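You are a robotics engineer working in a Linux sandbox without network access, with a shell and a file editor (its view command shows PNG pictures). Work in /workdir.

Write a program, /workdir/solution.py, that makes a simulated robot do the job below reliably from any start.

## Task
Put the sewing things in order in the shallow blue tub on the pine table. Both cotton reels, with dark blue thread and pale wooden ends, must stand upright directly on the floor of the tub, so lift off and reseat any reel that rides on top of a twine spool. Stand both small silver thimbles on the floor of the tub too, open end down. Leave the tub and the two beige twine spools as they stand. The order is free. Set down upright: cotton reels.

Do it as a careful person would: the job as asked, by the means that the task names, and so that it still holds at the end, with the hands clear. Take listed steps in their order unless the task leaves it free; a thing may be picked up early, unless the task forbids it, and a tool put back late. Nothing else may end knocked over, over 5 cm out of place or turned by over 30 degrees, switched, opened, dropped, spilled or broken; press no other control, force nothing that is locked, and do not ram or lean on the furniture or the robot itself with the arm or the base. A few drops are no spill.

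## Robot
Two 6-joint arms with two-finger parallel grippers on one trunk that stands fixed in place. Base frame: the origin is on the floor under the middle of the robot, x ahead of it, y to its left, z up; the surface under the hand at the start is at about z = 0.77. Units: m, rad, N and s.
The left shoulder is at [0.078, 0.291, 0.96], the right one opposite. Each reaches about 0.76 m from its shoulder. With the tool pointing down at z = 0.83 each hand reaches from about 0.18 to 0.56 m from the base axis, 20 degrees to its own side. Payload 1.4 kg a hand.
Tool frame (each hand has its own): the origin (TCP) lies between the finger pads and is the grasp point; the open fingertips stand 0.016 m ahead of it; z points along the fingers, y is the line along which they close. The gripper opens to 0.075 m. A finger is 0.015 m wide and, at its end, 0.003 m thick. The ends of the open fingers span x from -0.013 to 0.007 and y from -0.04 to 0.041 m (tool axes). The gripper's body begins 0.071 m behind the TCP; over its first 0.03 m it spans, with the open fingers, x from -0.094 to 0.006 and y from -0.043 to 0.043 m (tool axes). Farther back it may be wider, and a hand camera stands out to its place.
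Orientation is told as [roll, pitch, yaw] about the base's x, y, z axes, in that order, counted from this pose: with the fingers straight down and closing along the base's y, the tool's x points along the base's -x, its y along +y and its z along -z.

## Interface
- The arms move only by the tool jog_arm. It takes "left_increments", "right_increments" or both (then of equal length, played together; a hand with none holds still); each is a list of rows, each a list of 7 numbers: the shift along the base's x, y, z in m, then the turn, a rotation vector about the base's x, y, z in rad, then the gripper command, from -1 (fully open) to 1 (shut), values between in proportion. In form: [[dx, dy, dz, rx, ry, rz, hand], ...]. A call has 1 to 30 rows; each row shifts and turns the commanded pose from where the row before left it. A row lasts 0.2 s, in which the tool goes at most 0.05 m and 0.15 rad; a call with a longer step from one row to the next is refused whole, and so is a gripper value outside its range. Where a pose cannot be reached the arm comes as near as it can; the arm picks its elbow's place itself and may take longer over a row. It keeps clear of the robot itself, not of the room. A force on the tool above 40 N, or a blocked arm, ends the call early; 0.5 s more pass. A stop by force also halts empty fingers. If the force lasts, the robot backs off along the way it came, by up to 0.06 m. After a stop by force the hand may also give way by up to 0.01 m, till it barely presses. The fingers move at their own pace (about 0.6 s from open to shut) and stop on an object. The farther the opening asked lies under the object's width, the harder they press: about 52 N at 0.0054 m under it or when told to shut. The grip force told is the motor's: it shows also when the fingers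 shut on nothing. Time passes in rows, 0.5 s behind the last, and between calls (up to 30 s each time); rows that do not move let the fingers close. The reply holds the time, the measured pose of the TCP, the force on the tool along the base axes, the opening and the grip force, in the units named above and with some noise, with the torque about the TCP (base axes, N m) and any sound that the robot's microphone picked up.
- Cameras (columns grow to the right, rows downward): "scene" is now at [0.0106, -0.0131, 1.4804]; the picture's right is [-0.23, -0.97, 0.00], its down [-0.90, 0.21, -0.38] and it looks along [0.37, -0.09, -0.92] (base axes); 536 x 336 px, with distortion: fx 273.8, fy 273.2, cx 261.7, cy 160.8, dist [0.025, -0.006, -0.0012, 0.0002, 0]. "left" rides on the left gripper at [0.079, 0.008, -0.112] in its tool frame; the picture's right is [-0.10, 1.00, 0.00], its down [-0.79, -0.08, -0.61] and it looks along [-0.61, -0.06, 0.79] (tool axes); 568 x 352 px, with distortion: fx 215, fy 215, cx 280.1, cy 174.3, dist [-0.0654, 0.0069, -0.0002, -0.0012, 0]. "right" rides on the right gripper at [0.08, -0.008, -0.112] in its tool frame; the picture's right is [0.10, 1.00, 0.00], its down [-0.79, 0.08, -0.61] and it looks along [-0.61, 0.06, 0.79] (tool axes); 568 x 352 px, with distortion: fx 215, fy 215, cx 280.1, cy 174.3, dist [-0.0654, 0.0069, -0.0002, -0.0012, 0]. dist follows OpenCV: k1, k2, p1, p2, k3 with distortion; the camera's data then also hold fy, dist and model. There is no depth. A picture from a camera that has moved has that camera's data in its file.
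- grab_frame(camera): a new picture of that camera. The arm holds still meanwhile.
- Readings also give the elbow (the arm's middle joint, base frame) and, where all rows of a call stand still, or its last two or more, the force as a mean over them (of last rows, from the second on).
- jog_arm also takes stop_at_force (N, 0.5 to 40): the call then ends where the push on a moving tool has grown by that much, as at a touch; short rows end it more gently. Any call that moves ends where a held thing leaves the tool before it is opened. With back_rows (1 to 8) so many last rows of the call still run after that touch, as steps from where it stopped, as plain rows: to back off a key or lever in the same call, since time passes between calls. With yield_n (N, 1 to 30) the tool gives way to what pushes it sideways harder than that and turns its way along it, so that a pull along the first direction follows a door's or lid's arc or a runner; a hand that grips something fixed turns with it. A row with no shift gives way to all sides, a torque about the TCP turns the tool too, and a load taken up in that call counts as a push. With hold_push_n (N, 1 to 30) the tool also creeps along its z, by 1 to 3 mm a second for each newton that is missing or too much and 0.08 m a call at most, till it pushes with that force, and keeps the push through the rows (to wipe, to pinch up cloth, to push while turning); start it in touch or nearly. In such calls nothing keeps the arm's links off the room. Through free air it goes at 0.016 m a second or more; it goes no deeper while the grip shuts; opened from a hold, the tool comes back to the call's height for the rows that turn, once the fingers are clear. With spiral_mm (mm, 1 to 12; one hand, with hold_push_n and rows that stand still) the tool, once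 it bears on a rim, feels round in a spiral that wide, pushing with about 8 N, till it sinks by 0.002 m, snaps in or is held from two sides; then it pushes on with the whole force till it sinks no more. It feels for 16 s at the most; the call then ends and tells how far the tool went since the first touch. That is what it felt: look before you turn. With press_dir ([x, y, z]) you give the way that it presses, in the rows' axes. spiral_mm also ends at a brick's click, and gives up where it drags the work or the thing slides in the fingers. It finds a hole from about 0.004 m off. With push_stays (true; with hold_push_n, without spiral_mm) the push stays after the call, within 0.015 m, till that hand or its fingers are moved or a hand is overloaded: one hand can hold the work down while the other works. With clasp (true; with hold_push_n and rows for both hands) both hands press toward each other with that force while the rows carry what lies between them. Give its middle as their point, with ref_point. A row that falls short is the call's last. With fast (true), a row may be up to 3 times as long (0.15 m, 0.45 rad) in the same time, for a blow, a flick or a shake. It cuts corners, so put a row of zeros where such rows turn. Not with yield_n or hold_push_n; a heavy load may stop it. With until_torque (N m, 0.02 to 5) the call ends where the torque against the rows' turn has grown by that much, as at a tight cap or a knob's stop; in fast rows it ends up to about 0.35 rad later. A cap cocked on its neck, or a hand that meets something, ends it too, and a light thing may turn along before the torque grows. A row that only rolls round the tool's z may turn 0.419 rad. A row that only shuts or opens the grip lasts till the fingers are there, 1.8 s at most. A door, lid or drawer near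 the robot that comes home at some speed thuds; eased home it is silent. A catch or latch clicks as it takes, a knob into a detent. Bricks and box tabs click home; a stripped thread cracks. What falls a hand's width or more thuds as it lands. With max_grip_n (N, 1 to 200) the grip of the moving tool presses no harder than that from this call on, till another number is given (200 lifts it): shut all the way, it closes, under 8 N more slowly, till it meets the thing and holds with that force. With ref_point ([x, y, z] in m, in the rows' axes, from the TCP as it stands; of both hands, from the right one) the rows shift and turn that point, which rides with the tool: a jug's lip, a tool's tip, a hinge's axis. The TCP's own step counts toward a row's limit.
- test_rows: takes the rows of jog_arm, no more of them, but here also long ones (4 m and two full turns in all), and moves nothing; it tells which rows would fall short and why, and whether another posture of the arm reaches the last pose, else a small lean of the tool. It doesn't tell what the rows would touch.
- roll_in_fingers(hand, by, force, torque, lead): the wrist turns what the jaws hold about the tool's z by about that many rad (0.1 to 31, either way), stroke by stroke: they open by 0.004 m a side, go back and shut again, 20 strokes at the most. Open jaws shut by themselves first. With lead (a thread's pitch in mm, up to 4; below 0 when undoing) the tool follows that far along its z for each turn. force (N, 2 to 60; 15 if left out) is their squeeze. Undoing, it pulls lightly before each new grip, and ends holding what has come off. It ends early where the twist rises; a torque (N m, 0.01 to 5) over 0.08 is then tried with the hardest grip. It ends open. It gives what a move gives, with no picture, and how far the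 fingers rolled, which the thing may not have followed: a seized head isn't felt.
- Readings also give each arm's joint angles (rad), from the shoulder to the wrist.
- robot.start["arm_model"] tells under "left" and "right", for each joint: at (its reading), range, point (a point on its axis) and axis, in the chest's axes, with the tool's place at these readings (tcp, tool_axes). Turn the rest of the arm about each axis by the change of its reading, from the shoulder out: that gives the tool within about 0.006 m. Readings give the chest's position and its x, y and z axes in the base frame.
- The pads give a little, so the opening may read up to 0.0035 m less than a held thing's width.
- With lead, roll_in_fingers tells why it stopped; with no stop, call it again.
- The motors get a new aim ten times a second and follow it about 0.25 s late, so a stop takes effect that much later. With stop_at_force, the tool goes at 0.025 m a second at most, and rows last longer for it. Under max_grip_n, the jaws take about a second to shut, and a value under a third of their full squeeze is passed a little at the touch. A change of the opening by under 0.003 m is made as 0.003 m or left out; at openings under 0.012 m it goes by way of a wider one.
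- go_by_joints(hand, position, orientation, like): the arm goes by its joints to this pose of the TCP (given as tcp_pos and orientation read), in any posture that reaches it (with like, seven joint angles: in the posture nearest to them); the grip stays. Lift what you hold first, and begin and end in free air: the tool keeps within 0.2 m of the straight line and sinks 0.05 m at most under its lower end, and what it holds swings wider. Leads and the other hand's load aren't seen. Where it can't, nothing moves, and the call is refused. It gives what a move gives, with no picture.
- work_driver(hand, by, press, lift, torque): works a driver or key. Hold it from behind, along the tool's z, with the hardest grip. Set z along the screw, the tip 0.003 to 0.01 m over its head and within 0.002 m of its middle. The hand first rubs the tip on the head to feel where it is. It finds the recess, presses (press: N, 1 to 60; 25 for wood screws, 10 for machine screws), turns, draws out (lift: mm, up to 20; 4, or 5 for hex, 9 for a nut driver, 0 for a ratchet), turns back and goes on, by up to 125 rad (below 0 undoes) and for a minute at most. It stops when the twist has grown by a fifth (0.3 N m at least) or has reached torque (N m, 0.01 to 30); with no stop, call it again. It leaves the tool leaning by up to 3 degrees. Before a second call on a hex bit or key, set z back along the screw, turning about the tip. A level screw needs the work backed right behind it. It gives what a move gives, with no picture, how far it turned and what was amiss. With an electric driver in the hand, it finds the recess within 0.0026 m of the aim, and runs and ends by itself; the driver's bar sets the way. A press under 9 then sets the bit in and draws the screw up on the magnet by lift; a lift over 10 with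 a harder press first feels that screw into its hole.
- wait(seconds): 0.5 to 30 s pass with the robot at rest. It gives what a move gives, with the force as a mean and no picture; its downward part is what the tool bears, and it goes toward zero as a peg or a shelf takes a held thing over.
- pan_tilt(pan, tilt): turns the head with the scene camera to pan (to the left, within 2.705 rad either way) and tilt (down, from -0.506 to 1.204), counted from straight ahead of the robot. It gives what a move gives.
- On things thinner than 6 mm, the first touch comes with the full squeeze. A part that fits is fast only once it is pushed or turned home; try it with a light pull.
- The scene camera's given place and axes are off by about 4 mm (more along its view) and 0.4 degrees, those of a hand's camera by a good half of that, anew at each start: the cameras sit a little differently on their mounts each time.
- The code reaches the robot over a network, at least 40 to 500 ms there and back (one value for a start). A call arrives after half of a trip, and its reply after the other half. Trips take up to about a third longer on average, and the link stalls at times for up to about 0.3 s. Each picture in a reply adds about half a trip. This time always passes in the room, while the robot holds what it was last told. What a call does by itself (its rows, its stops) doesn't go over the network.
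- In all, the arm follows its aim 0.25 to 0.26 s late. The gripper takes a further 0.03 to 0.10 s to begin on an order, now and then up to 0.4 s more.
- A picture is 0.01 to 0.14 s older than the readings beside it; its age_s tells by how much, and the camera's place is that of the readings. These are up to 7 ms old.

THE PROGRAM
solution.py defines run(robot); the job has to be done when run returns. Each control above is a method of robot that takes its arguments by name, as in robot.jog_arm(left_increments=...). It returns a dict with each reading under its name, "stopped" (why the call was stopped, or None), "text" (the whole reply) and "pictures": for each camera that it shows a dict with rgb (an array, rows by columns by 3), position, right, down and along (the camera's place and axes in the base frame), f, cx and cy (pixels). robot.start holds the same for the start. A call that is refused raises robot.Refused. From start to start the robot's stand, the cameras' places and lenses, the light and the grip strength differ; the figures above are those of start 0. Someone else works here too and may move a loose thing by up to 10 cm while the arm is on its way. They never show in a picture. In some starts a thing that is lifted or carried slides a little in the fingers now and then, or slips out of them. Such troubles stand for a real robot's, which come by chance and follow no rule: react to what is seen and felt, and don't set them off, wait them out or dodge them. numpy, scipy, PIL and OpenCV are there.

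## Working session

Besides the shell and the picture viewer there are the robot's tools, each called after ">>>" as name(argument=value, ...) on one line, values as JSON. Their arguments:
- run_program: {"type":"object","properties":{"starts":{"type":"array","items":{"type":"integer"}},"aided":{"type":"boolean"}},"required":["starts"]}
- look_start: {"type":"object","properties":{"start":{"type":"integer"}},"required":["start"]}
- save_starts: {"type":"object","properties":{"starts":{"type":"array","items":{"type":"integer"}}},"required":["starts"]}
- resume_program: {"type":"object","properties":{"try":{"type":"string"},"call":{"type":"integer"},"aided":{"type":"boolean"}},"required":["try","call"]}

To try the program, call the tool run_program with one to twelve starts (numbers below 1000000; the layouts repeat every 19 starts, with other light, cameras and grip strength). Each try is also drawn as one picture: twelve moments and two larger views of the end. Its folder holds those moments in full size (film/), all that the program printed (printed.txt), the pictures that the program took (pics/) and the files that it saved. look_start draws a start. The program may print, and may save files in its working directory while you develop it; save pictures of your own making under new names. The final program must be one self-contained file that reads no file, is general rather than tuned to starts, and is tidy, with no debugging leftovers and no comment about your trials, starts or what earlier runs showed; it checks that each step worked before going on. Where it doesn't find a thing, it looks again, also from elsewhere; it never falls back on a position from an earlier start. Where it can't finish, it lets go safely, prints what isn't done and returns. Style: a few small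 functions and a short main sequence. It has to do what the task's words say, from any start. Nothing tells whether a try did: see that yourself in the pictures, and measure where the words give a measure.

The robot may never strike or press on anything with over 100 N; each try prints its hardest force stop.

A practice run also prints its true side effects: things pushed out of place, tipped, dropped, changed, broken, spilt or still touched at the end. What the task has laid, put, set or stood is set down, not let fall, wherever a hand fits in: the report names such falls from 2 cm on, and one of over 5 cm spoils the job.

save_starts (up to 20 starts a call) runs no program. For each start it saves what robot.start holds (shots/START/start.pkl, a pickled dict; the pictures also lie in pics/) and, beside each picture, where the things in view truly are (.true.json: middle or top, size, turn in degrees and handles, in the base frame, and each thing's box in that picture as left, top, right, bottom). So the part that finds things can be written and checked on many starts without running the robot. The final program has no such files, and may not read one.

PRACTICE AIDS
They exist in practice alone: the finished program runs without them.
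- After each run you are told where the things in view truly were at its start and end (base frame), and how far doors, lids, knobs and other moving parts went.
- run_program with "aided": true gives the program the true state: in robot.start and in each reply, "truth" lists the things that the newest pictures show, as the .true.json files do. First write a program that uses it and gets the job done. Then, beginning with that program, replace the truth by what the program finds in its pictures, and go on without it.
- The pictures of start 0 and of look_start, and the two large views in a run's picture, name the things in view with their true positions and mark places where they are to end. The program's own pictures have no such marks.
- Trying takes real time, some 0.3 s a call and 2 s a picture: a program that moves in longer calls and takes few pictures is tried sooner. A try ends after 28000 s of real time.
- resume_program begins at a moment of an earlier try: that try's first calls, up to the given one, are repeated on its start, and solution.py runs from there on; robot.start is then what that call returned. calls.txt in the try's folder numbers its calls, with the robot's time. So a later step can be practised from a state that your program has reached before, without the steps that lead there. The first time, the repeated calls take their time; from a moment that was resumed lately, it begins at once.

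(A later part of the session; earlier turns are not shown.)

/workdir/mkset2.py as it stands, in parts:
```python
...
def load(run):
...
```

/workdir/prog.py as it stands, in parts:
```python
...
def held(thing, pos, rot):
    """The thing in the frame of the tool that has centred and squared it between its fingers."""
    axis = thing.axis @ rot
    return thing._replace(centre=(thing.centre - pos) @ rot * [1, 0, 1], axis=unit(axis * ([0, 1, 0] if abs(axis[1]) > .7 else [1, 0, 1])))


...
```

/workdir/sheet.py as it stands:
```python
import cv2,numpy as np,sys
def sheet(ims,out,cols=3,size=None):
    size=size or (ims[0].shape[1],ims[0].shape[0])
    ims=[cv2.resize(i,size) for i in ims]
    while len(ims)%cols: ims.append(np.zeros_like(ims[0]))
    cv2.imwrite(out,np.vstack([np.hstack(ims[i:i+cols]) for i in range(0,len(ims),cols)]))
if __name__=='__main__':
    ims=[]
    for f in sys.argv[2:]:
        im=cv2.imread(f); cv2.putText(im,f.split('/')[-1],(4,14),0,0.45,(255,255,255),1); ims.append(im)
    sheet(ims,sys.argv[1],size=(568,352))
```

```bash
cd /workdir && python3 stats.py 'runs/018*' && python3 story.py runs/018_start110 0 130 | cut -c1-260 && python3 story.py runs/018_start118 0 200 | cut -c1-260
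```

```text
018_start110 r8 519s re0.23 reT0.26 spT0.28 th0.25 thT0.24 ref0.94 nofit9/97 tilt2 xy9 z-13..1 nudge4 moved 0.00 F 13:thT-lie0.18
018_start111 r6 460s re0.26 reT0.30 spT0.25 th0.27 thT0.22 ref0.92 nofit8/81 tilt1 xy4 z-1..1 nudge0 moved 0.00 F
018_start112 r6 484s re0.26 reT0.24 spT0.26 th0.26 thT0.25 ref0.86 nofit10/82 tilt1 xy4 z-1..2 nudge0 moved F
018_start114 r6 471s re0.27 reT0.30 spT0.29 th0.28 thT0.25 ref0.97 nofit8/78 tilt3 xy4 z-1..2 nudge0 moved 0.00 F
018_start115 r5 439s re0.29 reT0.28 spT0.22 th0.25 thT0.15 ref0.95 nofit8/65 tilt2 xy3 z-0..2 nudge0 moved F
018_start116 r5 365s re0.24 reT0.27 spT0.24 th0.25 thT0.21 ref0.96 nofit8/67 tilt2 xy3 z-2..1 nudge0 moved F
018_start117 r5 391s re0.25 reT0.27 spT0.28 th0.27 thT0.23 ref0.94 nofit8/67 tilt1 xy3 z-0..1 nudge0 moved F
018_start118 r8 676s re0.27 reT0.28 spT0.27 th0.28 thT0.23 ref0.94 nofit14/114 tilt2 xy2 z-1..1 nudge0 moved F
4 == ROUND tub off (-1,-6,0)
4 spots ['(363,-167)', '(396,151)', '(498,151)']
13 find 4.5s ++++ spoo up 0.33 (0,0,0) | reel up 0.26 (0,0,0) | thim lie-88 0.18 FALSE(393,-74,782)
19 find 0.8s +++ reel up 0.23 (1,-2,0)
26 find 0.8s +++ thim up 0.28 (-1,1,0)
32 find 0.8s +++ thim up 0.25 (-1,0,0)
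32 grip 1.8s reel up 0.26 (0,0,0) ('right', 'h15 l14', np.float64(0.0583))
36   refine fit reel up 0.33 (0,0,0)
38   refine NOFIT reel up 0.32 (-1,0,0)
41   triang reel up 0.32 (1,0,-1) moved (1,0,-1)
42   held (-4,0,9) [-0.257 -0.    -0.966]
42 goal ('(422,-10,774)', 'h-5 l14', np.float64(0.0763))
46    TRUTH [('cotton r', '(427,-10,830)', 2)]
46   hold fit (-1,0,-2) 5 gap 0.0271
48    TRUTH [('cotton r', '(418,-11,809)', 0)]
48   hold fit (0,0,0) 0 gap 0.0271
55    TRUTH [('cotton r', '(420,-9,790)', 0)]
55 == ROUND tub off (-1,-6,0)
55 spots ['(363,-167)', '(396,151)', '(498,151)']
64 find 4.1s ++++ spoo up 0.36 (0,0,0) | reel up 0.29 (1,0,0) | spoo up 0.28 (0,0,0)
70 find 0.8s +++ reel up 0.25 (-1,-4,0)
77 find 0.8s +++ thim up 0.28 (-1,1,0)
83 find 0.8s +++ thim up 0.26 (-1,1,0)
83 grip 1.8s reel up 0.25 (-1,-4,0) ('right', 'h14 l19', np.float64(0.0581))
87   refine fit reel up 0.25 (-1,-3,0)
89   refine NOFIT reel up 0.32 (0,-2,0)
92   triang reel up 0.32 FALSE(359,-175,798) moved (-10,-3,12)
94   held (-3,0,7) [-0.336 -0.    -0.942]
94 goal ('(478,-10,774)', 'h5 l20', np.float64(0.0728))
98    TRUTH [('cotton r', '(421,-9,790)', 0), ('cotton r', '(491,-9,815)', 1), ('twine sp', '(484,-61,792)', 0), ('twine sp', '(419,-58,792)', 0)]
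98   hold fit (-1,0,-2) 11 gap 0.0275
100    TRUTH [('cotton r', '(487,-8,804)', 2)]
100   hold fit (1,0,3) 6 gap 0.0275
103 goal ('(478,-10,774)', 'h5 l20', np.float64(0.0772))
107    TRUTH [('cotton r', '(487,-7,817)', 1), ('tablet t', '(451,-9,785)', 0)]
107   hold fit (0,0,1) 2 gap 0.0275
109    TRUTH [('cotton r', '(486,-8,805)', 1)]
109   hold fit (2,0,6) 14 gap 0.0275
116    TRUTH [('cotton r', '(487,-7,790)', 0)]
116 == ROUND tub off (-1,-6,0)
116 spots ['(397,152)', '(496,152)']
125 find 4.0s ++++ reel up 0.38 (0,0,0) | spoo up 0.35 (0,1,0) | reel up 0.29 (1,0,0) | spoo up 0.28 (1,0,0)
4 == ROUND tub off (-8,6,0)
4 spots ['(360,-120)', '(495,201)', '(393,201)']
13 find 4.7s ++++ reel up 0.28 (0,0,0) | spoo up 0.27 (1,1,0)
19 find 1.1s +++ reel up 0.27 (0,0,0)
26 find 0.9s +++ thim up 0.31 (0,1,0)
32 find 0.9s +++ thim up 0.28 (0,1,0)
32 grip 2.0s reel up 0.28 (0,0,0) ('left', 'h-25 l14', np.float64(0.0569))
35   refine fit reel up 0.33 (0,1,0)
37   refine NOFIT reel up 0.34 (1,1,0)
40   triang reel up 0.34 (0,1,0) moved (0,0,0)
41   held (-3,0,8) [-0.26   0.    -0.966]
41 goal ('(422,52,774)', 'h-15 l14', np.float64(0.0757))
45    TRUTH [('cotton r', '(423,47,830)', 1)]
45   hold fit (0,0,1) 2 gap 0.0274
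47    TRUTH [('cotton r', '(422,51,812)', 1)]
47   hold fit (0,0,-1) 0 gap 0.0274
54    TRUTH [('cotton r', '(423,52,790)', 0)]
54 == ROUND tub off (-8,6,0)
54 spots ['(363,-117)', '(495,201)', '(393,201)']
63 find 4.2s ++++ spoo up 0.32 (0,0,0) | reel up 0.30 (1,0,0) | spoo up 0.29 (1,1,0)
69 find 1.1s +++ reel up 0.27 (-1,0,0)
76 find 0.8s +++ thim up 0.30 (0,1,0)
82 find 0.9s +++ thim up 0.29 (0,1,0)
82 grip 1.9s reel up 0.27 (-1,0,0) ('right', 'h14 l30', np.float64(0.0557))
86   refine fit reel up 0.36 (-2,0,0)
88   refine NOFIT reel up 0.37 (-3,1,0)
91   triang reel up 0.37 (2,2,-3) moved (5,1,-3)
96 == ROUND tub off (-8,6,0)
96 spots ['(360,-120)', '(495,201)', '(393,201)']
105 find 4.0s ++++ spoo up 0.32 (0,0,0) | spoo up 0.30 (1,1,0) | reel up 0.29 (0,0,0)
111 find 1.2s +++ reel up 0.28 (0,0,0)
118 find 0.8s +++ thim up 0.30 (0,1,0)
124 find 0.9s +++ thim up 0.29 (0,1,0)
124 grip 2.0s reel up 0.28 (0,0,0) ('right', 'h25 l30', np.float64(0.0561))
128   refine fit reel up 0.35 (-1,1,0)
130   refine NOFIT reel up 0.34 (-3,1,0)
133   triang reel up 0.34 (1,2,-3) moved (4,2,-3)
138 == ROUND tub off (-8,6,0)
138 spots ['(360,-120)', '(495,201)', '(393,201)']
147 find 4.0s ++++ spoo up 0.32 (0,0,0) | reel up 0.29 (0,1,0) | spoo up 0.27 (2,1,0)
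153 find 1.1s +++ reel up 0.27 (0,0,0)
160 find 0.8s +++ thim up 0.31 (0,1,0)
166 find 0.8s +++ thim up 0.29 (0,1,0)
166 grip 1.9s reel up 0.27 (0,0,0) ('right', 'h-14 l30', np.float64(0.056))
170   refine fit reel up 0.37 (-1,-2,0)
172   refine NOFIT reel up 0.36 (0,-1,0)
175   triang reel up 0.36 (-1,-1,0) moved (0,0,0)
176   held (-1,0,10) [-0.504 -0.    -0.864]
176 goal ('(478,40,774)', 'h5 l30', np.float64(0.0732))
180    TRUTH [('cotton r', '(480,40,825)', 1)]
180   hold fit (0,0,-1) 1 gap 0.0274
182    TRUTH [('cotton r', '(477,40,813)', 2)]
182   hold fit (0,0,1) 1 gap 0.0274
189    TRUTH [('cotton r', '(479,86,790)', 0), ('cotton r', '(476,40,790)', 0)]
189 == ROUND tub off (-8,6,0)
189 spots ['(495,201)', '(393,201)']
198 find 4.0s ++++ spoo up 0.31 (0,1,0) | reel up 0.31 (1,0,0) | reel up 0.30 (0,-1,0) | spoo up 0.29 (0,0,0)
```

```bash
cd /workdir && python3 story.py runs/018_start110 83 116 j | cut -c1-260; python3 story.py runs/018_start118 82 96 j | cut -c1-260; python3 story.py runs/018_start118 124 138 j | cut -c1-260; cat pics.py; cat showfit.py
```

```text
83   look True (-3,-4,2) [-0.9 -0.  -1.3] true tcp (472,149,886)
83 find 0.8s +++ thim up 0.26 (-1,1,0)
83 grip 1.8s reel up 0.25 (-1,-4,0) ('right', 'h14 l19', np.float64(0.0581))
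84   jog l 154.8 (282,360,974) [ 0.004 -0.007  0.002] elb 1.852 gap 0.075 
85   jog r 157.9 (367,-169,880) [-0.028 -0.372  0.346] elb 2.082 gap 0.0481 
86   jog r 159.7 (370,-168,839) [-0.028 -0.379  0.344] elb 2.171 gap 0.0481 
87   look True (-3,-10,-1) [ 2.1  1.4 -4.6] true tcp (367,-172,838)
87   refine fit reel up 0.25 (-1,-3,0)
88   jog r 161.5 (366,-172,820) [-0.044 -0.361  0.356] elb 2.203 gap 0.0481 
89   look False (-3,-10,-1) [ 2.1  1.4 -4.6] true tcp (363,-176,819)
89   refine NOFIT reel up 0.32 (0,-2,0)
90   jog r 163.0 (367,-169,808) [-0.046 -0.359  0.36 ] elb 2.213 gap 0.0481 
91   jog r 164.4 (368,-169,796) [-0.046 -0.361  0.36 ] elb 2.224 gap 0.0481 
92   look False (-3,-10,-1) [ 2.1  1.4 -4.6] true tcp (366,-173,795)
92   triang reel up 0.32 FALSE(359,-175,798) moved (-10,-3,12)
93   jog r 166.2 (358,-172,804) [-0.045 -0.354  0.363] elb 2.253 gap 0.0481 
94   jog r 168.8 (357,-172,804) [-0.045 -0.354  0.358] elb 2.257 gap 0.0275 
94   held (-3,0,7) [-0.336 -0.    -0.942]
94 goal ('(478,-10,774)', 'h5 l20', np.float64(0.0728))
95   jog r 170.5 (354,-173,845) [-0.045 -0.339  0.362] elb 2.183 gap 0.0275 
96   jog r 173.9 (475,-7,843) [-0.032 -0.375  0.188] elb 1.134 gap 0.0275 
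97   jog r 175.1 (476,-6,833) [-0.037 -0.375  0.185] elb 1.138 gap 0.0275 
98    TRUTH [('cotton r', '(421,-9,790)', 0), ('cotton r', '(491,-9,815)', 1), ('twine sp', '(484,-61,792)', 0), ('twine sp', '(419,-58,792)', 0)]
98   look True (0,-11,-2) [ 1.7  1.5 -4.5] true tcp (477,-11,831)
98   hold fit (-1,0,-2) 11 gap 0.0275
99   jog r 176.7 (472,-5,822) [-0.035 -0.37   0.18 ] elb 1.176 gap 0.0275 
100    TRUTH [('cotton r', '(487,-8,804)', 2)]
100   look True (0,-11,-2) [ 1.7  1.5 -4.6] true tcp (473,-10,820)
100   hold fit (1,0,3) 6 gap 0.0275
101   jog r 178.2 (472,-4,810) [-0.033 -0.372  0.178] elb 1.203 gap 0.0275 
102   jog r 179.4 (473,-4,808) [-0.03  -0.382  0.176] elb 1.21 gap 0.0275 
103   jog r 180.6 (474,-3,807) [-0.03  -0.386  0.176] elb 1.213 gap 0.0275 
103 goal ('(478,-10,774)', 'h5 l20', np.float64(0.0772))
104   jog r 182.3 (472,-5,843) [-0.04  -0.37   0.182] elb 1.131 gap 0.0275 
105   jog r 183.5 (471,-6,847) [-0.044 -0.361  0.184] elb 1.114 gap 0.0275 
106   jog r 184.9 (473,-5,835) [-0.033 -0.379  0.178] elb 1.161 gap 0.0275 
107    TRUTH [('cotton r', '(487,-7,817)', 1), ('tablet t', '(451,-9,785)', 0)]
107   look True (0,-10,-2) [ 1.7  1.5 -4.5] true tcp (473,-9,833)
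107   hold fit (0,0,1) 2 gap 0.0275
108   jog r 186.5 (472,-6,823) [-0.037 -0.372  0.178] elb 1.182 gap 0.0275 
109    TRUTH [('cotton r', '(486,-8,805)', 1)]
109   look True (0,-10,-2) [ 1.6  1.4 -4.5] true tcp (472,-10,820)
109   hold fit (2,0,6) 14 gap 0.0275
110   jog r 187.9 (473,-6,818) [-0.035 -0.374  0.176] elb 1.189 gap 0.0275 
111   jog r 189.1 (473,-6,809) [-0.028 -0.37   0.18 ] elb 1.206 gap 0.0275 
112   jog r 190.5 (473,-6,809) [-0.03 -0.37  0.18] elb 1.206 gap 0.0397 
113   jog r 192.7 (472,-6,882) [-0.038 -0.354  0.185] elb 0.995 gap 0.0397 
114   jog r 196.4 (280,-359,972) [-0.002  0.009  0.002] elb 1.857 gap 0.0745 
116    TRUTH [('cotton r', '(487,-7,790)', 0)]
116 == ROUND tub off (-1,-6,0)
116 spots ['(397,152)', '(496,152)']
82   look True (-7,5,2) [-2.8 -1.7  3. ] true tcp (375,194,886)
82 find 0.9s +++ thim up 0.29 (0,1,0)
82 grip 1.9s reel up 0.27 (-1,0,0) ('right', 'h14 l30', np.float64(0.0557))
83   jog l 176.9 (280,359,972) [ 0.002  0.014 -0.004] elb 1.855 gap 0.0751 
84   jog r 180.0 (364,-128,879) [-0.003 -0.478  0.288] elb 2.135 gap 0.0488 
85   jog r 182.1 (366,-126,838) [-0.002 -0.485  0.287] elb 2.218 gap 0.0488 
86   look True (-9,10,1) [ 1.5 -2.4 -1.5] true tcp (365,-122,839)
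86   refine fit reel up 0.36 (-2,0,0)
87   jog r 184.5 (363,-125,819) [-0.01  -0.478  0.293] elb 2.25 gap 0.0488 
88   look False (-9,10,1) [ 1.5 -2.4 -1.5] true tcp (363,-121,820)
88   refine NOFIT reel up 0.37 (-3,1,0)
89   jog r 186.7 (361,-125,806) [-0.019 -0.477  0.3  ] elb 2.271 gap 0.0488 
90   jog r 188.4 (361,-125,796) [-0.019 -0.477  0.3  ] elb 2.285 gap 0.0488 
91   look False (-9,10,1) [ 1.5 -2.4 -1.5] true tcp (361,-121,796)
91   triang reel up 0.37 (2,2,-3) moved (5,1,-3)
92   jog r 190.4 (360,-126,789) [-0.019 -0.457  0.298] elb 2.278 gap 0.0488 
93   jog r 193.1 (357,-128,881) [-0.023 -0.444  0.302] elb 2.11 gap 0.0488 
94   jog r 196.2 (277,-358,973) [-0.002  0.     0.   ] elb 1.871 gap 0.0751 
96 == ROUND tub off (-8,6,0)
96 spots ['(360,-120)', '(495,201)', '(393,201)']
124   look True (-7,6,2) [-2.8 -1.6  3.1] true tcp (374,196,887)
124 find 0.9s +++ thim up 0.29 (0,1,0)
124 grip 2.0s reel up 0.28 (0,0,0) ('right', 'h25 l30', np.float64(0.0561))
125   jog l 266.8 (280,359,973) [0.005 0.012 0.   ] elb 1.85 gap 0.0751 
126   jog r 269.9 (366,-128,880) [ 0.009 -0.483  0.459] elb 2.142 gap 0.0488 
127   jog r 271.9 (367,-127,837) [ 0.009 -0.487  0.459] elb 2.232 gap 0.0488 
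128   look True (-9,11,1) [ 1.4 -2.4 -1.7] true tcp (367,-122,838)
128   refine fit reel up 0.35 (-1,1,0)
129   jog r 274.4 (362,-127,818) [-0.003 -0.473  0.468] elb 2.264 gap 0.0488 
130   look False (-9,11,1) [ 1.4 -2.4 -1.7] true tcp (362,-122,819)
130   refine NOFIT reel up 0.34 (-3,1,0)
131   jog r 276.6 (362,-126,808) [-0.009 -0.478  0.471] elb 2.281 gap 0.0488 
132   jog r 278.3 (362,-126,795) [-0.009 -0.478  0.471] elb 2.3 gap 0.0488 
133   look False (-9,11,1) [ 1.4 -2.4 -1.7] true tcp (361,-122,796)
133   triang reel up 0.34 (1,2,-3) moved (4,2,-3)
134   jog r 280.3 (360,-128,789) [-0.005 -0.46   0.468] elb 2.299 gap 0.0488 
135   jog r 283.0 (357,-130,880) [-0.004 -0.447  0.469] elb 2.136 gap 0.0488 
136   jog r 286.0 (277,-356,973) [0.004 0.002 0.002] elb 1.869 gap 0.0751 
138 == ROUND tub off (-8,6,0)
138 spots ['(360,-120)', '(495,201)', '(393,201)']
import pickle,numpy as np,sys,cv2
from sheet import sheet
def frames(run):
    L=pickle.load(open(run+'/log.pkl','rb')); call=0; out={}
    for n,kw,r in L:
        if n not in('note','start'): call+=1
        if n=='grab_frame': out[call]=r['pictures'][kw['camera']]['rgb'][:,:,::-1].copy()
    return out
if __name__=='__main__':
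    ims=[];F=None;z=1
    for a in sys.argv[1:]:
        if a.startswith('runs'): F=frames(a)
        elif a.startswith('z'): z=float(a[1:])
        else:
            im=F[int(a)]
            if z>1:
                h,w=im.shape[:2]; im=cv2.resize(im[10:10+int(h/z),int(w/2-w/z/2):int(w/2+w/z/2)],(800,496),interpolation=cv2.INTER_CUBIC)
            cv2.putText(im,a,(4,14),0,0.5,(255,255,255),1); ims.append(im)
    sheet(ims,'view/a.png',cols=2 if z>1 else 3)
import pickle,numpy as np,sys,cv2
import prog as P
from sheet import sheet
ims=[]
def looks(run):
    L=pickle.load(open(run+'/log.pkl','rb')); call=0; out={}
    for n,kw,r in L:
        if n not in('note','start'): call+=1
        if n=='grab_frame': pic=r['pictures'][kw['camera']]
        if n=='note' and kw['name']=='look': out[call]=(pic,r,kw['args'])
    return out
if __name__=='__main__':
  for a in sys.argv[1:]:
    if a.startswith('runs'): F=looks(a); continue
    pic,r,(arm,t)=F[int(a)]; v=P.View(pic); v.eye,v.axes=r['eye'],r['axes']; tub=P.Tub([*t['mid'][:2],np.arctan2(t['rot'][1,0],t['rot'][0,0])])
    for side in (1,-1):
        sec=arm['pos']+P.finger_sections(arm['gap'],side)@arm['rot'].T
        for pair in zip(sec,sec[1:]): v.hide(np.vstack(pair))
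    e=P.tub_edge(v,tub.mid,.11); im=cv2.resize(pic['rgb'][:,:,::-1],None,fx=1.4,fy=1.4)
    c=tub.corners()
    for ringpts in (c[:24],c[24:]):
        q=np.vstack([np.linspace(p,n,12) for p,n in zip(ringpts,np.roll(ringpts,-1,0))]); cv2.polylines(im,[np.int32((v.pixels(q)*1.4+.2)*8)],True,(0,255,0),1,cv2.LINE_AA,3)
    for u in v.pixels(v.eye+np.c_[e,np.ones(len(e))]@v.axes.T) if len(e) else []: cv2.circle(im,tuple(np.int32(u*1.4+.7)),1,(0,0,255),-1)
    cv2.putText(im,a,(4,14),0,0.5,(255,255,255),1); ims.append(im)
  sheet(ims,'view/a.png',cols=2)
```

```bash
cd /workdir && python3 pics.py z1.6 runs/018_start110 87 89 92 runs/018_start118 86 88 91
```

```text
(no output)
```

View /workdir/view/a.png

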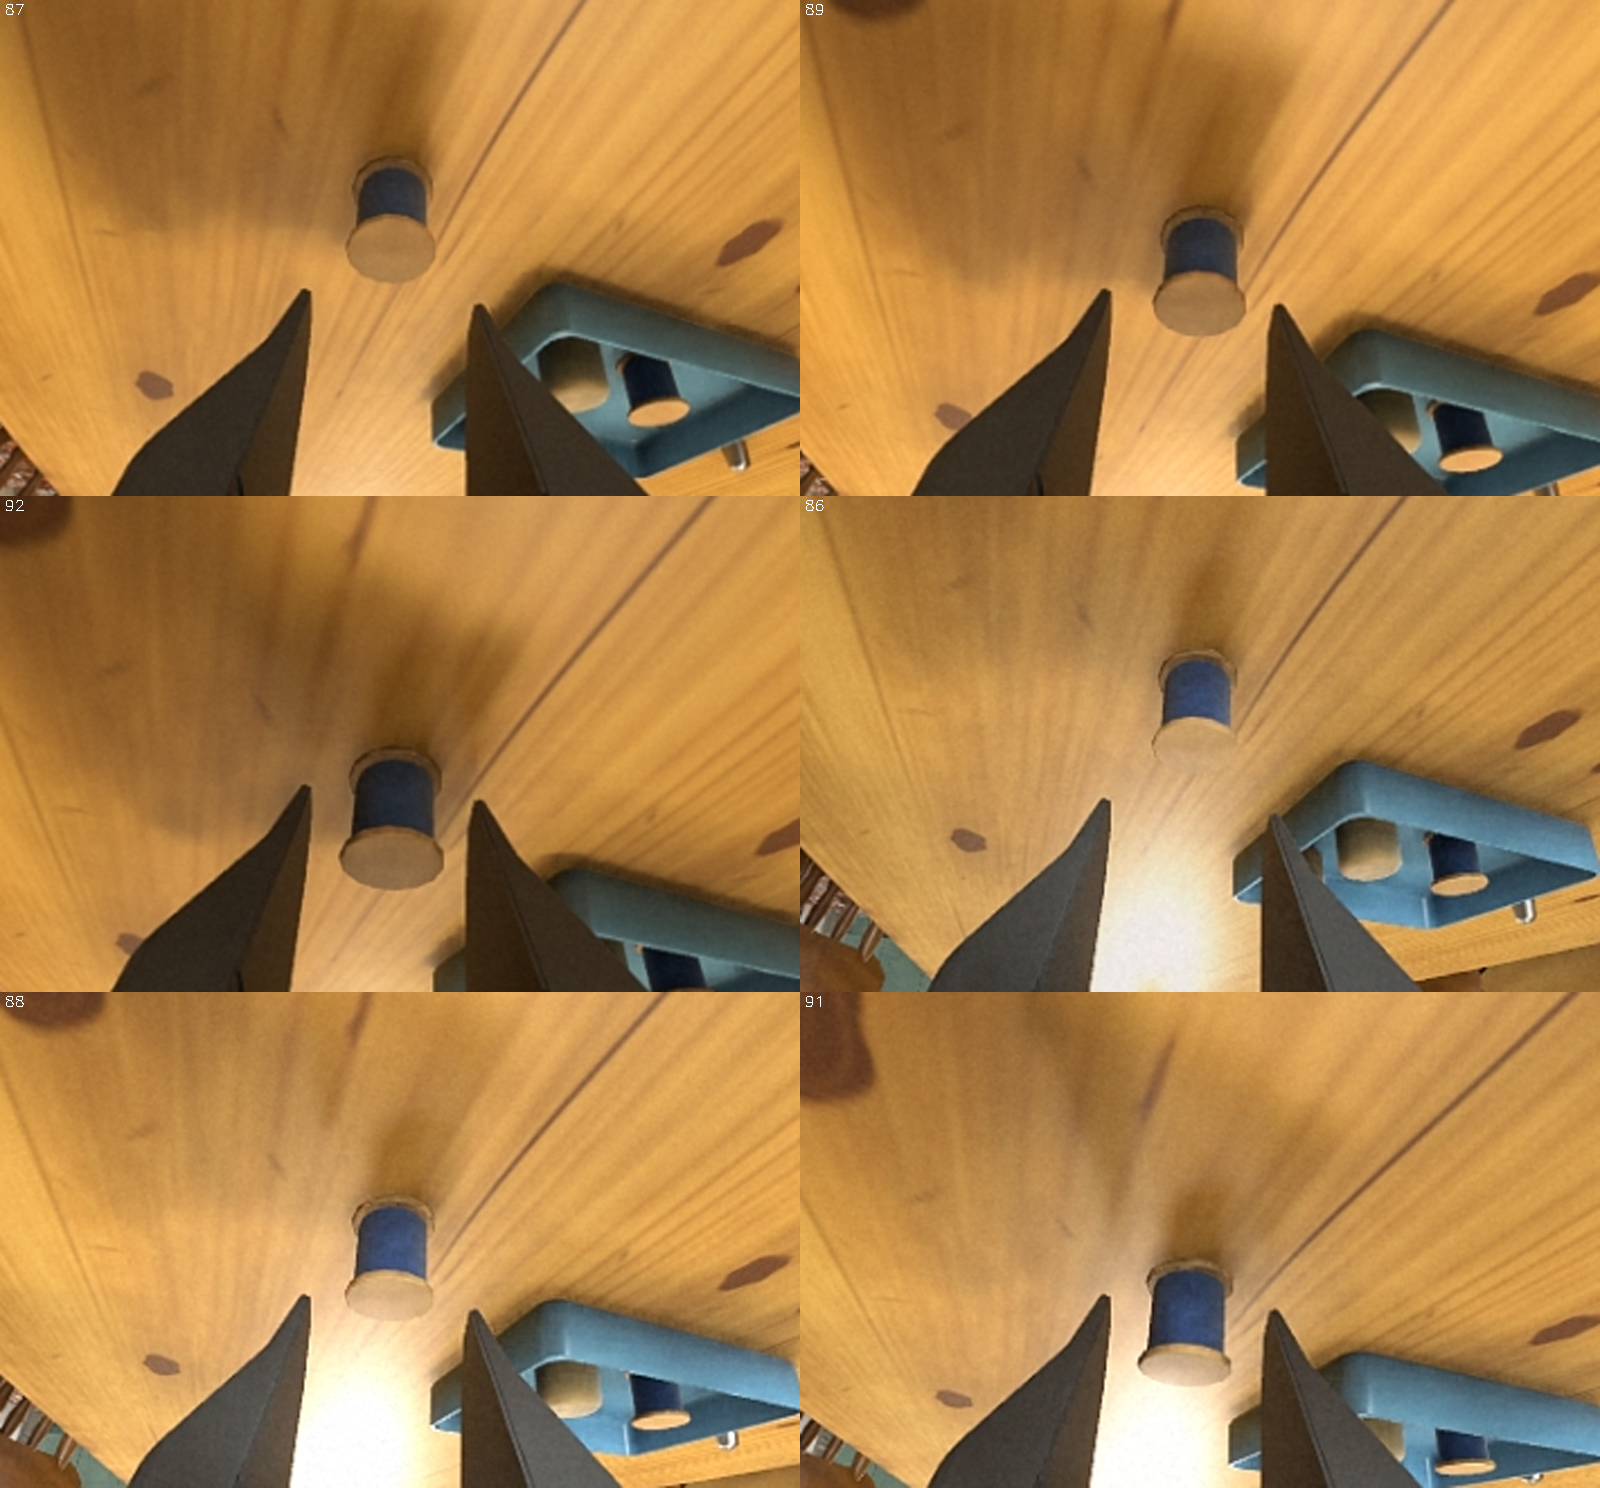

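```bash
cd /workdir && cat > t34.py <<'E'
"""triangulation moves against the later true height in the fingers"""
import pickle,numpy as np,sys,glob,os
np.set_printoptions(suppress=True,precision=1,linewidth=200)
rows=[]
for run in sorted(sum([glob.glob(a) for a in sys.argv[1:]],[])):
    if not os.path.exists(run+'/log.pkl'): continue
    L=pickle.load(open(run+'/log.pkl','rb')); call=0; T=[]; tri=None; off=np.zeros(3); top=None
    for n,kw,r in L:
        if n not in('note','start'): call+=1
        if n in('grab_frame','start') and 'truth' in r:
            T=[t for t in r['truth'] if 'centre' in t]
            for t in r['truth']:
                if 'tub' in t['name'] and 'top' in t: top=np.array(t['top'])*[1,1,0]
        if n!='note': continue
        nm=kw['name'];A=kw['args']
        if nm=='locate_tub' and r and top is not None: off=r['mid']-top
        if nm=='triangulate': tri=(call,A,r); held=None
        if nm=='pick_up': held=r
        if nm=='check_hold' and tri and held:
            h=min((x for x in T if x['name']==A[1]['kind']),key=lambda x:np.linalg.norm(np.array(x['centre'])-A[0]['pos']),default=None)
            if h:
                c=A[0]['pos']+A[0]['rot']@held['centre']-off
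                rows.append((run[5:],tri[0],A[1]['kind'][:4],tri[1][0][0]['fits'],(tri[2]['centre']-tri[1][1]['centre'])*1e3,(c-np.array(h['centre']))*1e3))
            tri=None
for r in rows:
    if abs(r[4][2])>2.5 or abs(r[5][2])>2.5 or not r[3]: print(*r)
M=np.array([r[4] for r in rows]);E=np.array([r[5] for r in rows])
for k in('cott','thim'):
    s=np.array([r[2]==k for r in rows]); print(k,s.sum(),'moved mean',M[s].mean(0),'sd',M[s].std(0),'err with',E[s].mean(0),E[s].std(0),'err without z %.1f %.1f'%((E-M)[s,2].mean(),(E-M)[s,2].std()))
pickle.dump(rows,open('tri.pkl','wb'))
E
python3 t34.py 'runs/01[0158]_*'
```

```text
015_start134 132 thim True [ 1.4 -0.1 -1.9] [ 2.2 -0.2 -3. ]
015_start17 41 cott True [ 1.9  0.7 -1.9] [ 1.   0.8 -2.5]
015_start18 41 cott True [ 1.9  0.6 -2. ] [ 2.8  0.4 -2.7]
015_start18 175 thim True [ 1.7 -0.7 -2.5] [-1.8  0.8 -3.1]
015_start22 165 thim True [ 2.4 -1.1 -2.7] [ 0.3 -0.6 -2.6]
018_start110 92 cott True [-10.2  -3.4  11.9] [-8.6 -1.1 10.3]
018_start110 259 thim False [ 1.1 -1.9 -2.1] [-0.2  0.4 -1. ]
018_start111 172 thim True [ 3.1 -1.3 -3.7] [ 0.6 -0.3 -3.7]
018_start112 92 cott True [ 3.1  0.8 -2.8] [ 0.6 -0.8  0.6]
018_start112 137 cott True [ 0.6 -2.9 -3.4] [ 3.7 -0.4 -3.9]
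018_start114 93 cott True [ 3.8  1.1 -3.2] [ 3.1 -0.6 -2. ]
018_start114 167 thim True [ 2.6 -0.7 -2.6] [ 0.8  0.5 -2.6]
018_start116 93 cott True [ 5.3  1.7 -4.6] [ 2.7 -1.1 -1.5]
cott 34 moved mean [ 0.8  0.  -0.8] sd [2.3 1.  2.5] err with [ 0.8 -0.2 -0.6] [2.1 0.9 2.2] err without z 0.2 1.1
thim 32 moved mean [ 0.7 -0.5 -0.9] sd [1.1 0.5 1.2] err with [-0.2 -0.1 -0.7] [0.9 0.8 1.2] err without z 0.2 1.1
```

```bash
cd /workdir && python3 - <<'E'
import pickle,collections,glob
for run in ['runs/010_start5','runs/011_start20','runs/016_start103']:
    try: L=pickle.load(open(run+'/log.pkl','rb'))
    except Exception as e: print(run,e); continue
    print(run,collections.Counter(kw['name'] for n,kw,r in L if n=='note'))
E
ls runs | cut -d_ -f1 | uniq -c; grep -n "triangulate\|def pick_up" -A0 prog_v1.py; sed -n '/^def pick_up/,/^def check_hold/p' prog_v1.py; python3 t34.py 'runs/01[67]_*'
```

```text
runs/010_start5 [Errno 2] No such file or directory: 'runs/010_start5/log.pkl'
runs/011_start20 Counter({'look': 95, 'find': 22, 'refine': 13, 'locate_tub': 8, 'table_spots': 8, 'check_hold': 8, 'best_grip': 5, 'pick_up': 4, 'best_goal': 4})
runs/016_start103 Counter({'look': 67, 'find': 14, 'refine': 8, 'check_hold': 8, 'locate_tub': 5, 'table_spots': 5, 'best_grip': 4, 'triangulate': 4, 'pick_up': 4, 'best_goal': 4})
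      1 002
      1 003
      1 004
      1 005
      1 006
     12 007
      2 008
      3 009
      6 010
     12 011
      8 015
      6 016
      6 017
      8 018
644:def pick_up(grip, tub):
def pick_up(grip, tub):
    """Home in on the thing, pinch and lift it; return it in the tool's frame."""
    arm, thing, rot = grip.arm, grip.thing, grip.rot
    point = grip_point(thing, rot)
    arm.travel(np.r_[point[:2], max(TRAVEL, point[2] + .05)], rot, 2 * thing.kind.radius + .02)
    arm.go(point + UP * .04, rot, step=.01)
    for heights in ([.024], [.011, 0], []):
        seen = refine([arm.look(tub)], thing, (.002, .0007, .0002))
        if seen.score > .5 * thing.score:
            thing, point = seen._replace(score=thing.score), grip_point(seen, rot)
        elif heights:
            raise Setback(f"the {thing.kind.name} is no longer where it was")
        for height in heights:
            arm.steer(point + UP * height, rot)
    if np.linalg.norm(arm.pos - point) > .007:
        raise Setback(f"the fingers did not get round the {thing.kind.name}")
    arm.set_opening(0)
    if not 1.3 < arm.gap / thing.kind.radius < 2.4:
        arm.set_opening(2 * thing.kind.radius + .02)
        raise Setback(f"the fingers missed the {thing.kind.name}")
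    return held(thing, arm.pos, arm.rot)


def check_hold(arm, load, view):
016_start103 40 cott True [-0.5  0.1  0.6] [-0.1 -0.4 14.9]
016_start104 131 thim True [ 1.9  0.  -2.8] [ 0.1 -0.3 -1.7]
016_start104 205 thim True [ 2.1 -0.  -2.9] [-1.1  0.3 -0. ]
016_start105 172 thim True [ 1.7 -1.4 -2.4] [ 1.3  0.6 -3.7]
016_start105 212 thim True [ 3.3 -1.2 -2.9] [ 1.  -0.5 -1.8]
cott 5 moved mean [ 1.2  0.4 -1. ] sd [1.3 0.6 1.1] err with [ 0.9 -0.5  2.3] [1.1 0.5 6.4] err without z 3.3 5.5
thim 8 moved mean [ 1.5 -0.5 -1.7] sd [1.  0.5 1.1] err with [-0.2 -0.1 -1.3] [0.9 0.4 1.2] err without z 0.5 1.2
```

```bash
cd /workdir && cat > t35.py <<'E'
"""moves by the other person"""
import pickle,numpy as np,sys,glob,os
np.set_printoptions(suppress=True,precision=3,linewidth=200)
def f(v): return '('+','.join('%d'%round(x*1e3) for x in v)+')'
for run in sorted(sum([glob.glob(a) for a in sys.argv[1:]],[])):
    if not os.path.exists(run+'/log.pkl'): continue
    L=pickle.load(open(run+'/log.pkl','rb')); call=0; known={}; ev=[]; hold=None; acts=[]; goals=[]
    for n,kw,r in L:
        if n not in('note','start'): call+=1
        if n=='note' and kw['name']=='best_grip' and r: acts.append((call,'grip'+f(r['thing']['centre'])))
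        if n=='note' and kw['name']=='best_goal' and r['spot'] is not None: acts.append((call,'goal'+f(r['spot']))); goals.append(r['spot'])
        if n in('grab_frame','start') and 'truth' in r:
            for t in r['truth']:
                if 'centre' in t and t['name'] in('cotton reel','thimble','twine spool','tablet tub'):
                    c=np.array(t['centre']); K=known.setdefault(t['name'],[])
                    m=[k for k in K if np.linalg.norm(k[0]-c)<.008]
                    if m: m[0][1]=call; continue
                    K.append([c,call])
                    if call>0 and not(goals and np.linalg.norm((goals[-1]-c)[:2])<.02) and not (len(K)<=2 and call<14): ev.append((call,t['name'],c))
    for call,name,c in ev:
        if c[2]>.795: continue
        old=[(f(k[0]),k[1]) for k in known[name] if k[1]<call and k[0][2]<.8 or k[1]<call and k[0][2]>.825 and k[0][1]<0]
        old=sorted(old,key=lambda o:-o[1])[:2]
        print(run[5:],call,name,f(c),'last seen',old,[a for a in acts if a[0]<=call][-2:])
E
python3 t35.py 'runs/00[789]_*' 'runs/01[0158]_*' 2>&1 | cut -c1-220
```

```text
007_start1 32 cotton reel (429,-13,793) last seen [('(432,-15,826)', 28), ('(432,-17,852)', 26)] []
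007_start1 62 cotton reel (369,-9,790) last seen [('(371,-12,846)', 56), ('(317,-169,840)', 54)] []
007_start1 96 thimble (428,38,785) last seen [('(340,150,781)', 86)] []
007_start1 126 thimble (369,37,785) last seen [('(440,150,781)', 116), ('(340,150,781)', 86)] []
007_start10 32 cotton reel (527,-13,791) last seen [('(531,-17,827)', 28), ('(532,-17,855)', 26)] []
007_start10 62 cotton reel (469,-16,790) last seen [('(467,-10,848)', 56), ('(417,-171,838)', 54)] []
007_start10 86 thimble (429,155,781) last seen [('(440,150,781)', 84)] []
007_start10 116 thimble (526,45,785) last seen [('(429,155,781)', 106), ('(440,150,781)', 84)] []
007_start10 146 thimble (471,44,786) last seen [('(540,150,781)', 136), ('(429,155,781)', 106)] []
007_start11 32 cotton reel (478,-10,791) last seen [('(479,-12,853)', 26), ('(415,-65,842)', 24)] []
007_start11 62 cotton reel (422,-9,792) last seen [('(423,-13,844)', 56), ('(368,-172,838)', 54)] []
007_start11 96 thimble (479,42,787) last seen [('(390,150,781)', 86)] []
007_start11 126 thimble (421,41,785) last seen [('(490,150,781)', 116), ('(390,150,781)', 86)] []
007_start12 40 cotton reel (470,27,790) last seen [('(478,38,796)', 37), ('(416,-15,843)', 24)] []
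007_start12 40 twine spool (410,-25,792) last seen [('(418,-12,792)', 37), ('(482,-12,792)', 37)] []
007_start12 40 twine spool (444,-38,789) last seen [('(418,-12,792)', 37), ('(482,-12,792)', 37)] []
007_start12 40 tablet tub (437,24,785) last seen [('(450,40,785)', 37)] []
007_start12 62 cotton reel (400,16,790) last seen [('(367,-119,846)', 54), ('(370,-120,786)', 52)] []
007_start12 96 thimble (472,71,785) last seen [('(390,200,781)', 86)] []
007_start12 126 thimble (412,68,787) last seen [('(490,200,781)', 116), ('(390,200,781)', 86)] []
007_start2 32 cotton reel (528,-9,790) last seen [('(530,-15,828)', 28), ('(531,-16,855)', 26)] []
007_start2 44 cotton reel (369,-98,786) last seen [('(420,-170,786)', 42), ('(530,-15,828)', 28)] []
007_start2 62 cotton reel (463,-12,793) last seen [('(471,-12,849)', 56), ('(366,-96,838)', 54)] []
007_start2 96 thimble (527,41,785) last seen [('(440,150,781)', 86)] []
007_start2 126 thimble (471,41,787) last seen [('(540,150,781)', 116), ('(440,150,781)', 86)] []
007_start3 32 cotton reel (477,-8,793) last seen [('(477,-10,826)', 28), ('(481,-15,852)', 26)] []
007_start3 62 cotton reel (420,-7,790) last seen [('(422,-13,847)', 56), ('(365,-170,839)', 54)] []
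007_start3 96 thimble (478,42,790) last seen [('(390,150,781)', 86)] []
007_start3 126 thimble (422,40,785) last seen [('(490,150,781)', 116), ('(390,150,781)', 86)] []
007_start4 32 cotton reel (478,40,790) last seen [('(415,-14,842)', 24), ('(418,-12,826)', 22)] []
007_start4 62 cotton reel (419,41,790) last seen [('(365,-119,840)', 54), ('(370,-120,786)', 52)] []
007_start4 96 thimble (476,91,785) last seen [('(390,200,781)', 86)] []
007_start4 126 thimble (421,87,786) last seen [('(490,200,781)', 116), ('(390,200,781)', 86)] []
007_start5 32 cotton reel (430,-12,790) last seen [('(432,-14,827)', 28), ('(431,-17,853)', 26)] []
007_start5 62 cotton reel (370,-10,791) last seen [('(373,-16,847)', 56), ('(317,-172,840)', 54)] []
007_start5 96 thimble (429,40,785) last seen [('(340,150,781)', 86)] []
007_start5 126 thimble (370,40,785) last seen [('(440,150,781)', 116), ('(340,150,781)', 86)] []
007_start6 32 cotton reel (528,-10,790) last seen [('(530,-14,828)', 28), ('(531,-18,855)', 26)] []
007_start6 62 cotton reel (469,-11,791) last seen [('(472,-16,848)', 56), ('(416,-173,841)', 54)] []
007_start6 96 thimble (522,47,786) last seen [('(440,150,781)', 86)] []
007_start6 126 thimble (471,43,785) last seen [('(540,150,781)', 116), ('(440,150,781)', 86)] []
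007_start7 32 cotton reel (482,-11,790) last seen [('(482,-10,826)', 28), ('(480,-14,852)', 26)] []
007_start7 42 cotton reel (402,-210,786) last seen [('(370,-170,786)', 40), ('(482,-10,826)', 28)] []
007_start7 62 cotton reel (420,-10,791) last seen [('(423,-15,846)', 56), ('(400,-210,836)', 54)] []
007_start7 96 thimble (478,44,785) last seen [('(390,150,781)', 86)] []
007_start7 126 thimble (422,38,785) last seen [('(490,150,781)', 116), ('(390,150,781)', 86)] []
007_start8 32 cotton reel (478,39,793) last seen [('(417,-17,843)', 24), ('(418,-12,826)', 22)] []
007_start8 62 cotton reel (419,35,790) last seen [('(367,-123,840)', 54), ('(370,-120,786)', 52)] []
007_start8 96 thimble (475,95,786) last seen [('(390,200,781)', 86)] []
007_start8 126 thimble (422,92,785) last seen [('(490,200,781)', 116), ('(390,200,781)', 86)] []
007_start9 32 cotton reel (427,-13,791) last seen [('(430,-13,826)', 28), ('(430,-15,853)', 26)] []
007_start9 62 cotton reel (368,-9,790) last seen [('(371,-8,846)', 56), ('(317,-168,839)', 54)] []
007_start9 96 thimble (427,41,785) last seen [('(340,150,781)', 86)] []
007_start9 126 thimble (369,38,785) last seen [('(440,150,781)', 116), ('(340,150,781)', 86)] []
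008_start7 59 cotton reel (305,-205,786) last seen [('(370,-170,786)', 56), ('(418,-62,826)', 22)] [(41, 'grip(496,56,788)'), (56, 'grip(367,-168,786)')]
008_start7 114 cotton reel (491,49,790) last seen [('(481,29,790)', 111), ('(370,-170,786)', 56)] [(93, 'grip(496,65,788)'), (106, 'grip(497,63,788)')]
008_start7 114 tablet tub (458,12,785) last seen [('(450,-10,785)', 111)] [(93, 'grip(496,65,788)'), (106, 'grip(497,63,788)')]
008_start7 114 twine spool (488,-42,792) last seen [('(418,-62,792)', 111), ('(482,-62,792)', 111)] [(93, 'grip(496,65,788)'), (106, 'grip(497,63,788)')]
008_start7 114 twine spool (424,-39,792) last seen [('(418,-62,792)', 111), ('(482,-62,792)', 111)] [(93, 'grip(496,65,788)'), (106, 'grip(497,63,788)')]
009_start0 67 cotton reel (440,-160,785) last seen [('(418,-12,826)', 55)] []
009_start0 84 cotton reel (341,-72,786) last seen [('(370,-120,786)', 77), ('(418,-12,826)', 55)] []
009_start0 84 thimble (362,233,778) last seen [('(372,238,799)', 77), ('(390,200,781)', 72)] []
009_start0 105 thimble (476,89,782) last seen [('(490,200,781)', 95), ('(372,238,799)', 77)] []
009_start5 67 cotton reel (400,-208,785) last seen [('(368,-62,826)', 55)] []
009_start5 82 thimble (339,179,781) last seen [('(340,150,781)', 72)] []
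009_start5 99 cotton reel (425,-14,789) last seen [('(320,-170,786)', 87), ('(368,-62,826)', 55)] []
009_start5 115 thimble (426,48,782) last seen [('(440,150,781)', 104), ('(340,150,781)', 72)] []
009_start5 115 twine spool (376,-61,792) last seen [('(368,-62,792)', 110), ('(432,-62,792)', 110)] []
009_start5 115 twine spool (441,-64,792) last seen [('(368,-62,792)', 110), ('(432,-62,792)', 110)] []
009_start5 115 tablet tub (409,-9,785) last seen [('(400,-10,785)', 110)] []
009_start7 67 cotton reel (446,-204,785) last seen [('(418,-62,826)', 55)] []
009_start7 67 thimble (361,56,781) last seen [('(390,150,781)', 60)] []
009_start7 90 cotton reel (468,-18,789) last seen [('(476,-9,826)', 83), ('(370,-170,786)', 78)] []
009_start7 105 thimble (458,33,782) last seen [('(490,150,781)', 95), ('(390,150,781)', 60)] []
010_start10 107 cotton reel (512,-2,790) last seen [('(520,-13,834)', 98), ('(420,-170,786)', 92)] [(84, 'grip(429,-178,786)'), (93, 'goal(538,-16,774)')]
010_start10 132 thimble (464,136,781) last seen [('(540,150,781)', 129)] [(93, 'goal(538,-16,774)'), (129, 'grip(549,145,781)')]
010_start14 86 cotton reel (494,-128,786) last seen [('(420,-170,786)', 83), ('(474,-10,830)', 46)] [(42, 'goal(469,-10,774)'), (83, 'grip(417,-172,786)')]
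011_start16 85 cotton reel (537,34,790) last seen [('(472,-8,790)', 82), ('(469,-15,830)', 45)] [(41, 'goal(481,-9,774)'), (82, 'grip(427,-170,786)')]
011_start18 86 cotton reel (310,-182,786) last seen [('(370,-170,786)', 82), ('(418,-14,828)', 45)] [(41, 'goal(418,-9,774)'), (82, 'grip(367,-173,786)')]
011_start20 130 thimble (433,201,781) last seen [('(440,150,781)', 127)] [(91, 'goal(430,-11,774)'), (127, 'grip(441,148,781)')]
011_start23 85 cotton reel (350,-31,786) last seen [('(370,-120,786)', 82), ('(418,-12,826)', 40)] [(41, 'goal(421,35,774)'), (82, 'grip(367,-125,786)')]
015_start124 87 cotton reel (370,-116,786) last seen [('(420,-170,786)', 83), ('(474,-9,830)', 46)] [(42, 'goal(480,-9,774)'), (83, 'grip(427,-170,786)')]
015_start133 132 thimble (579,239,781) last seen [('(490,200,781)', 129)] [(94, 'goal(424,54,774)'), (129, 'grip(491,201,781)')]
015_start17 170 thimble (427,215,781) last seen [('(390,150,781)', 167), ('(490,150,781)', 137)] [(138, 'goal(479,48,774)'), (167, 'grip(390,158,781)')]
015_start22 131 thimble (558,141,781) last seen [('(490,150,781)', 128)] [(93, 'goal(482,-11,774)'), (128, 'grip(493,150,781)')]
018_start110 179 thimble (294,134,781) last seen [('(390,150,781)', 176), ('(490,150,781)', 146)] [(147, 'goal(478,35,774)'), (176, 'grip(389,145,781)')]
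018_start111 87 cotton reel (513,-134,786) last seen [('(420,-170,786)', 83), ('(471,-9,830)', 46)] [(42, 'goal(476,-11,774)'), (83, 'grip(423,-174,786)')]
018_start112 107 cotton reel (463,37,790) last seen [('(477,-6,830)', 98), ('(370,-170,786)', 92)] [(83, 'grip(371,-176,786)'), (94, 'goal(479,-14,774)')]
018_start114 133 thimble (435,223,781) last seen [('(490,200,781)', 130)] [(95, 'goal(484,45,774)'), (130, 'grip(495,205,781)')]
018_start118 189 cotton reel (479,86,790) last seen [('(423,52,790)', 182), ('(370,-120,786)', 175)] [(166, 'grip(361,-114,786)'), (176, 'goal(470,46,774)')]
```

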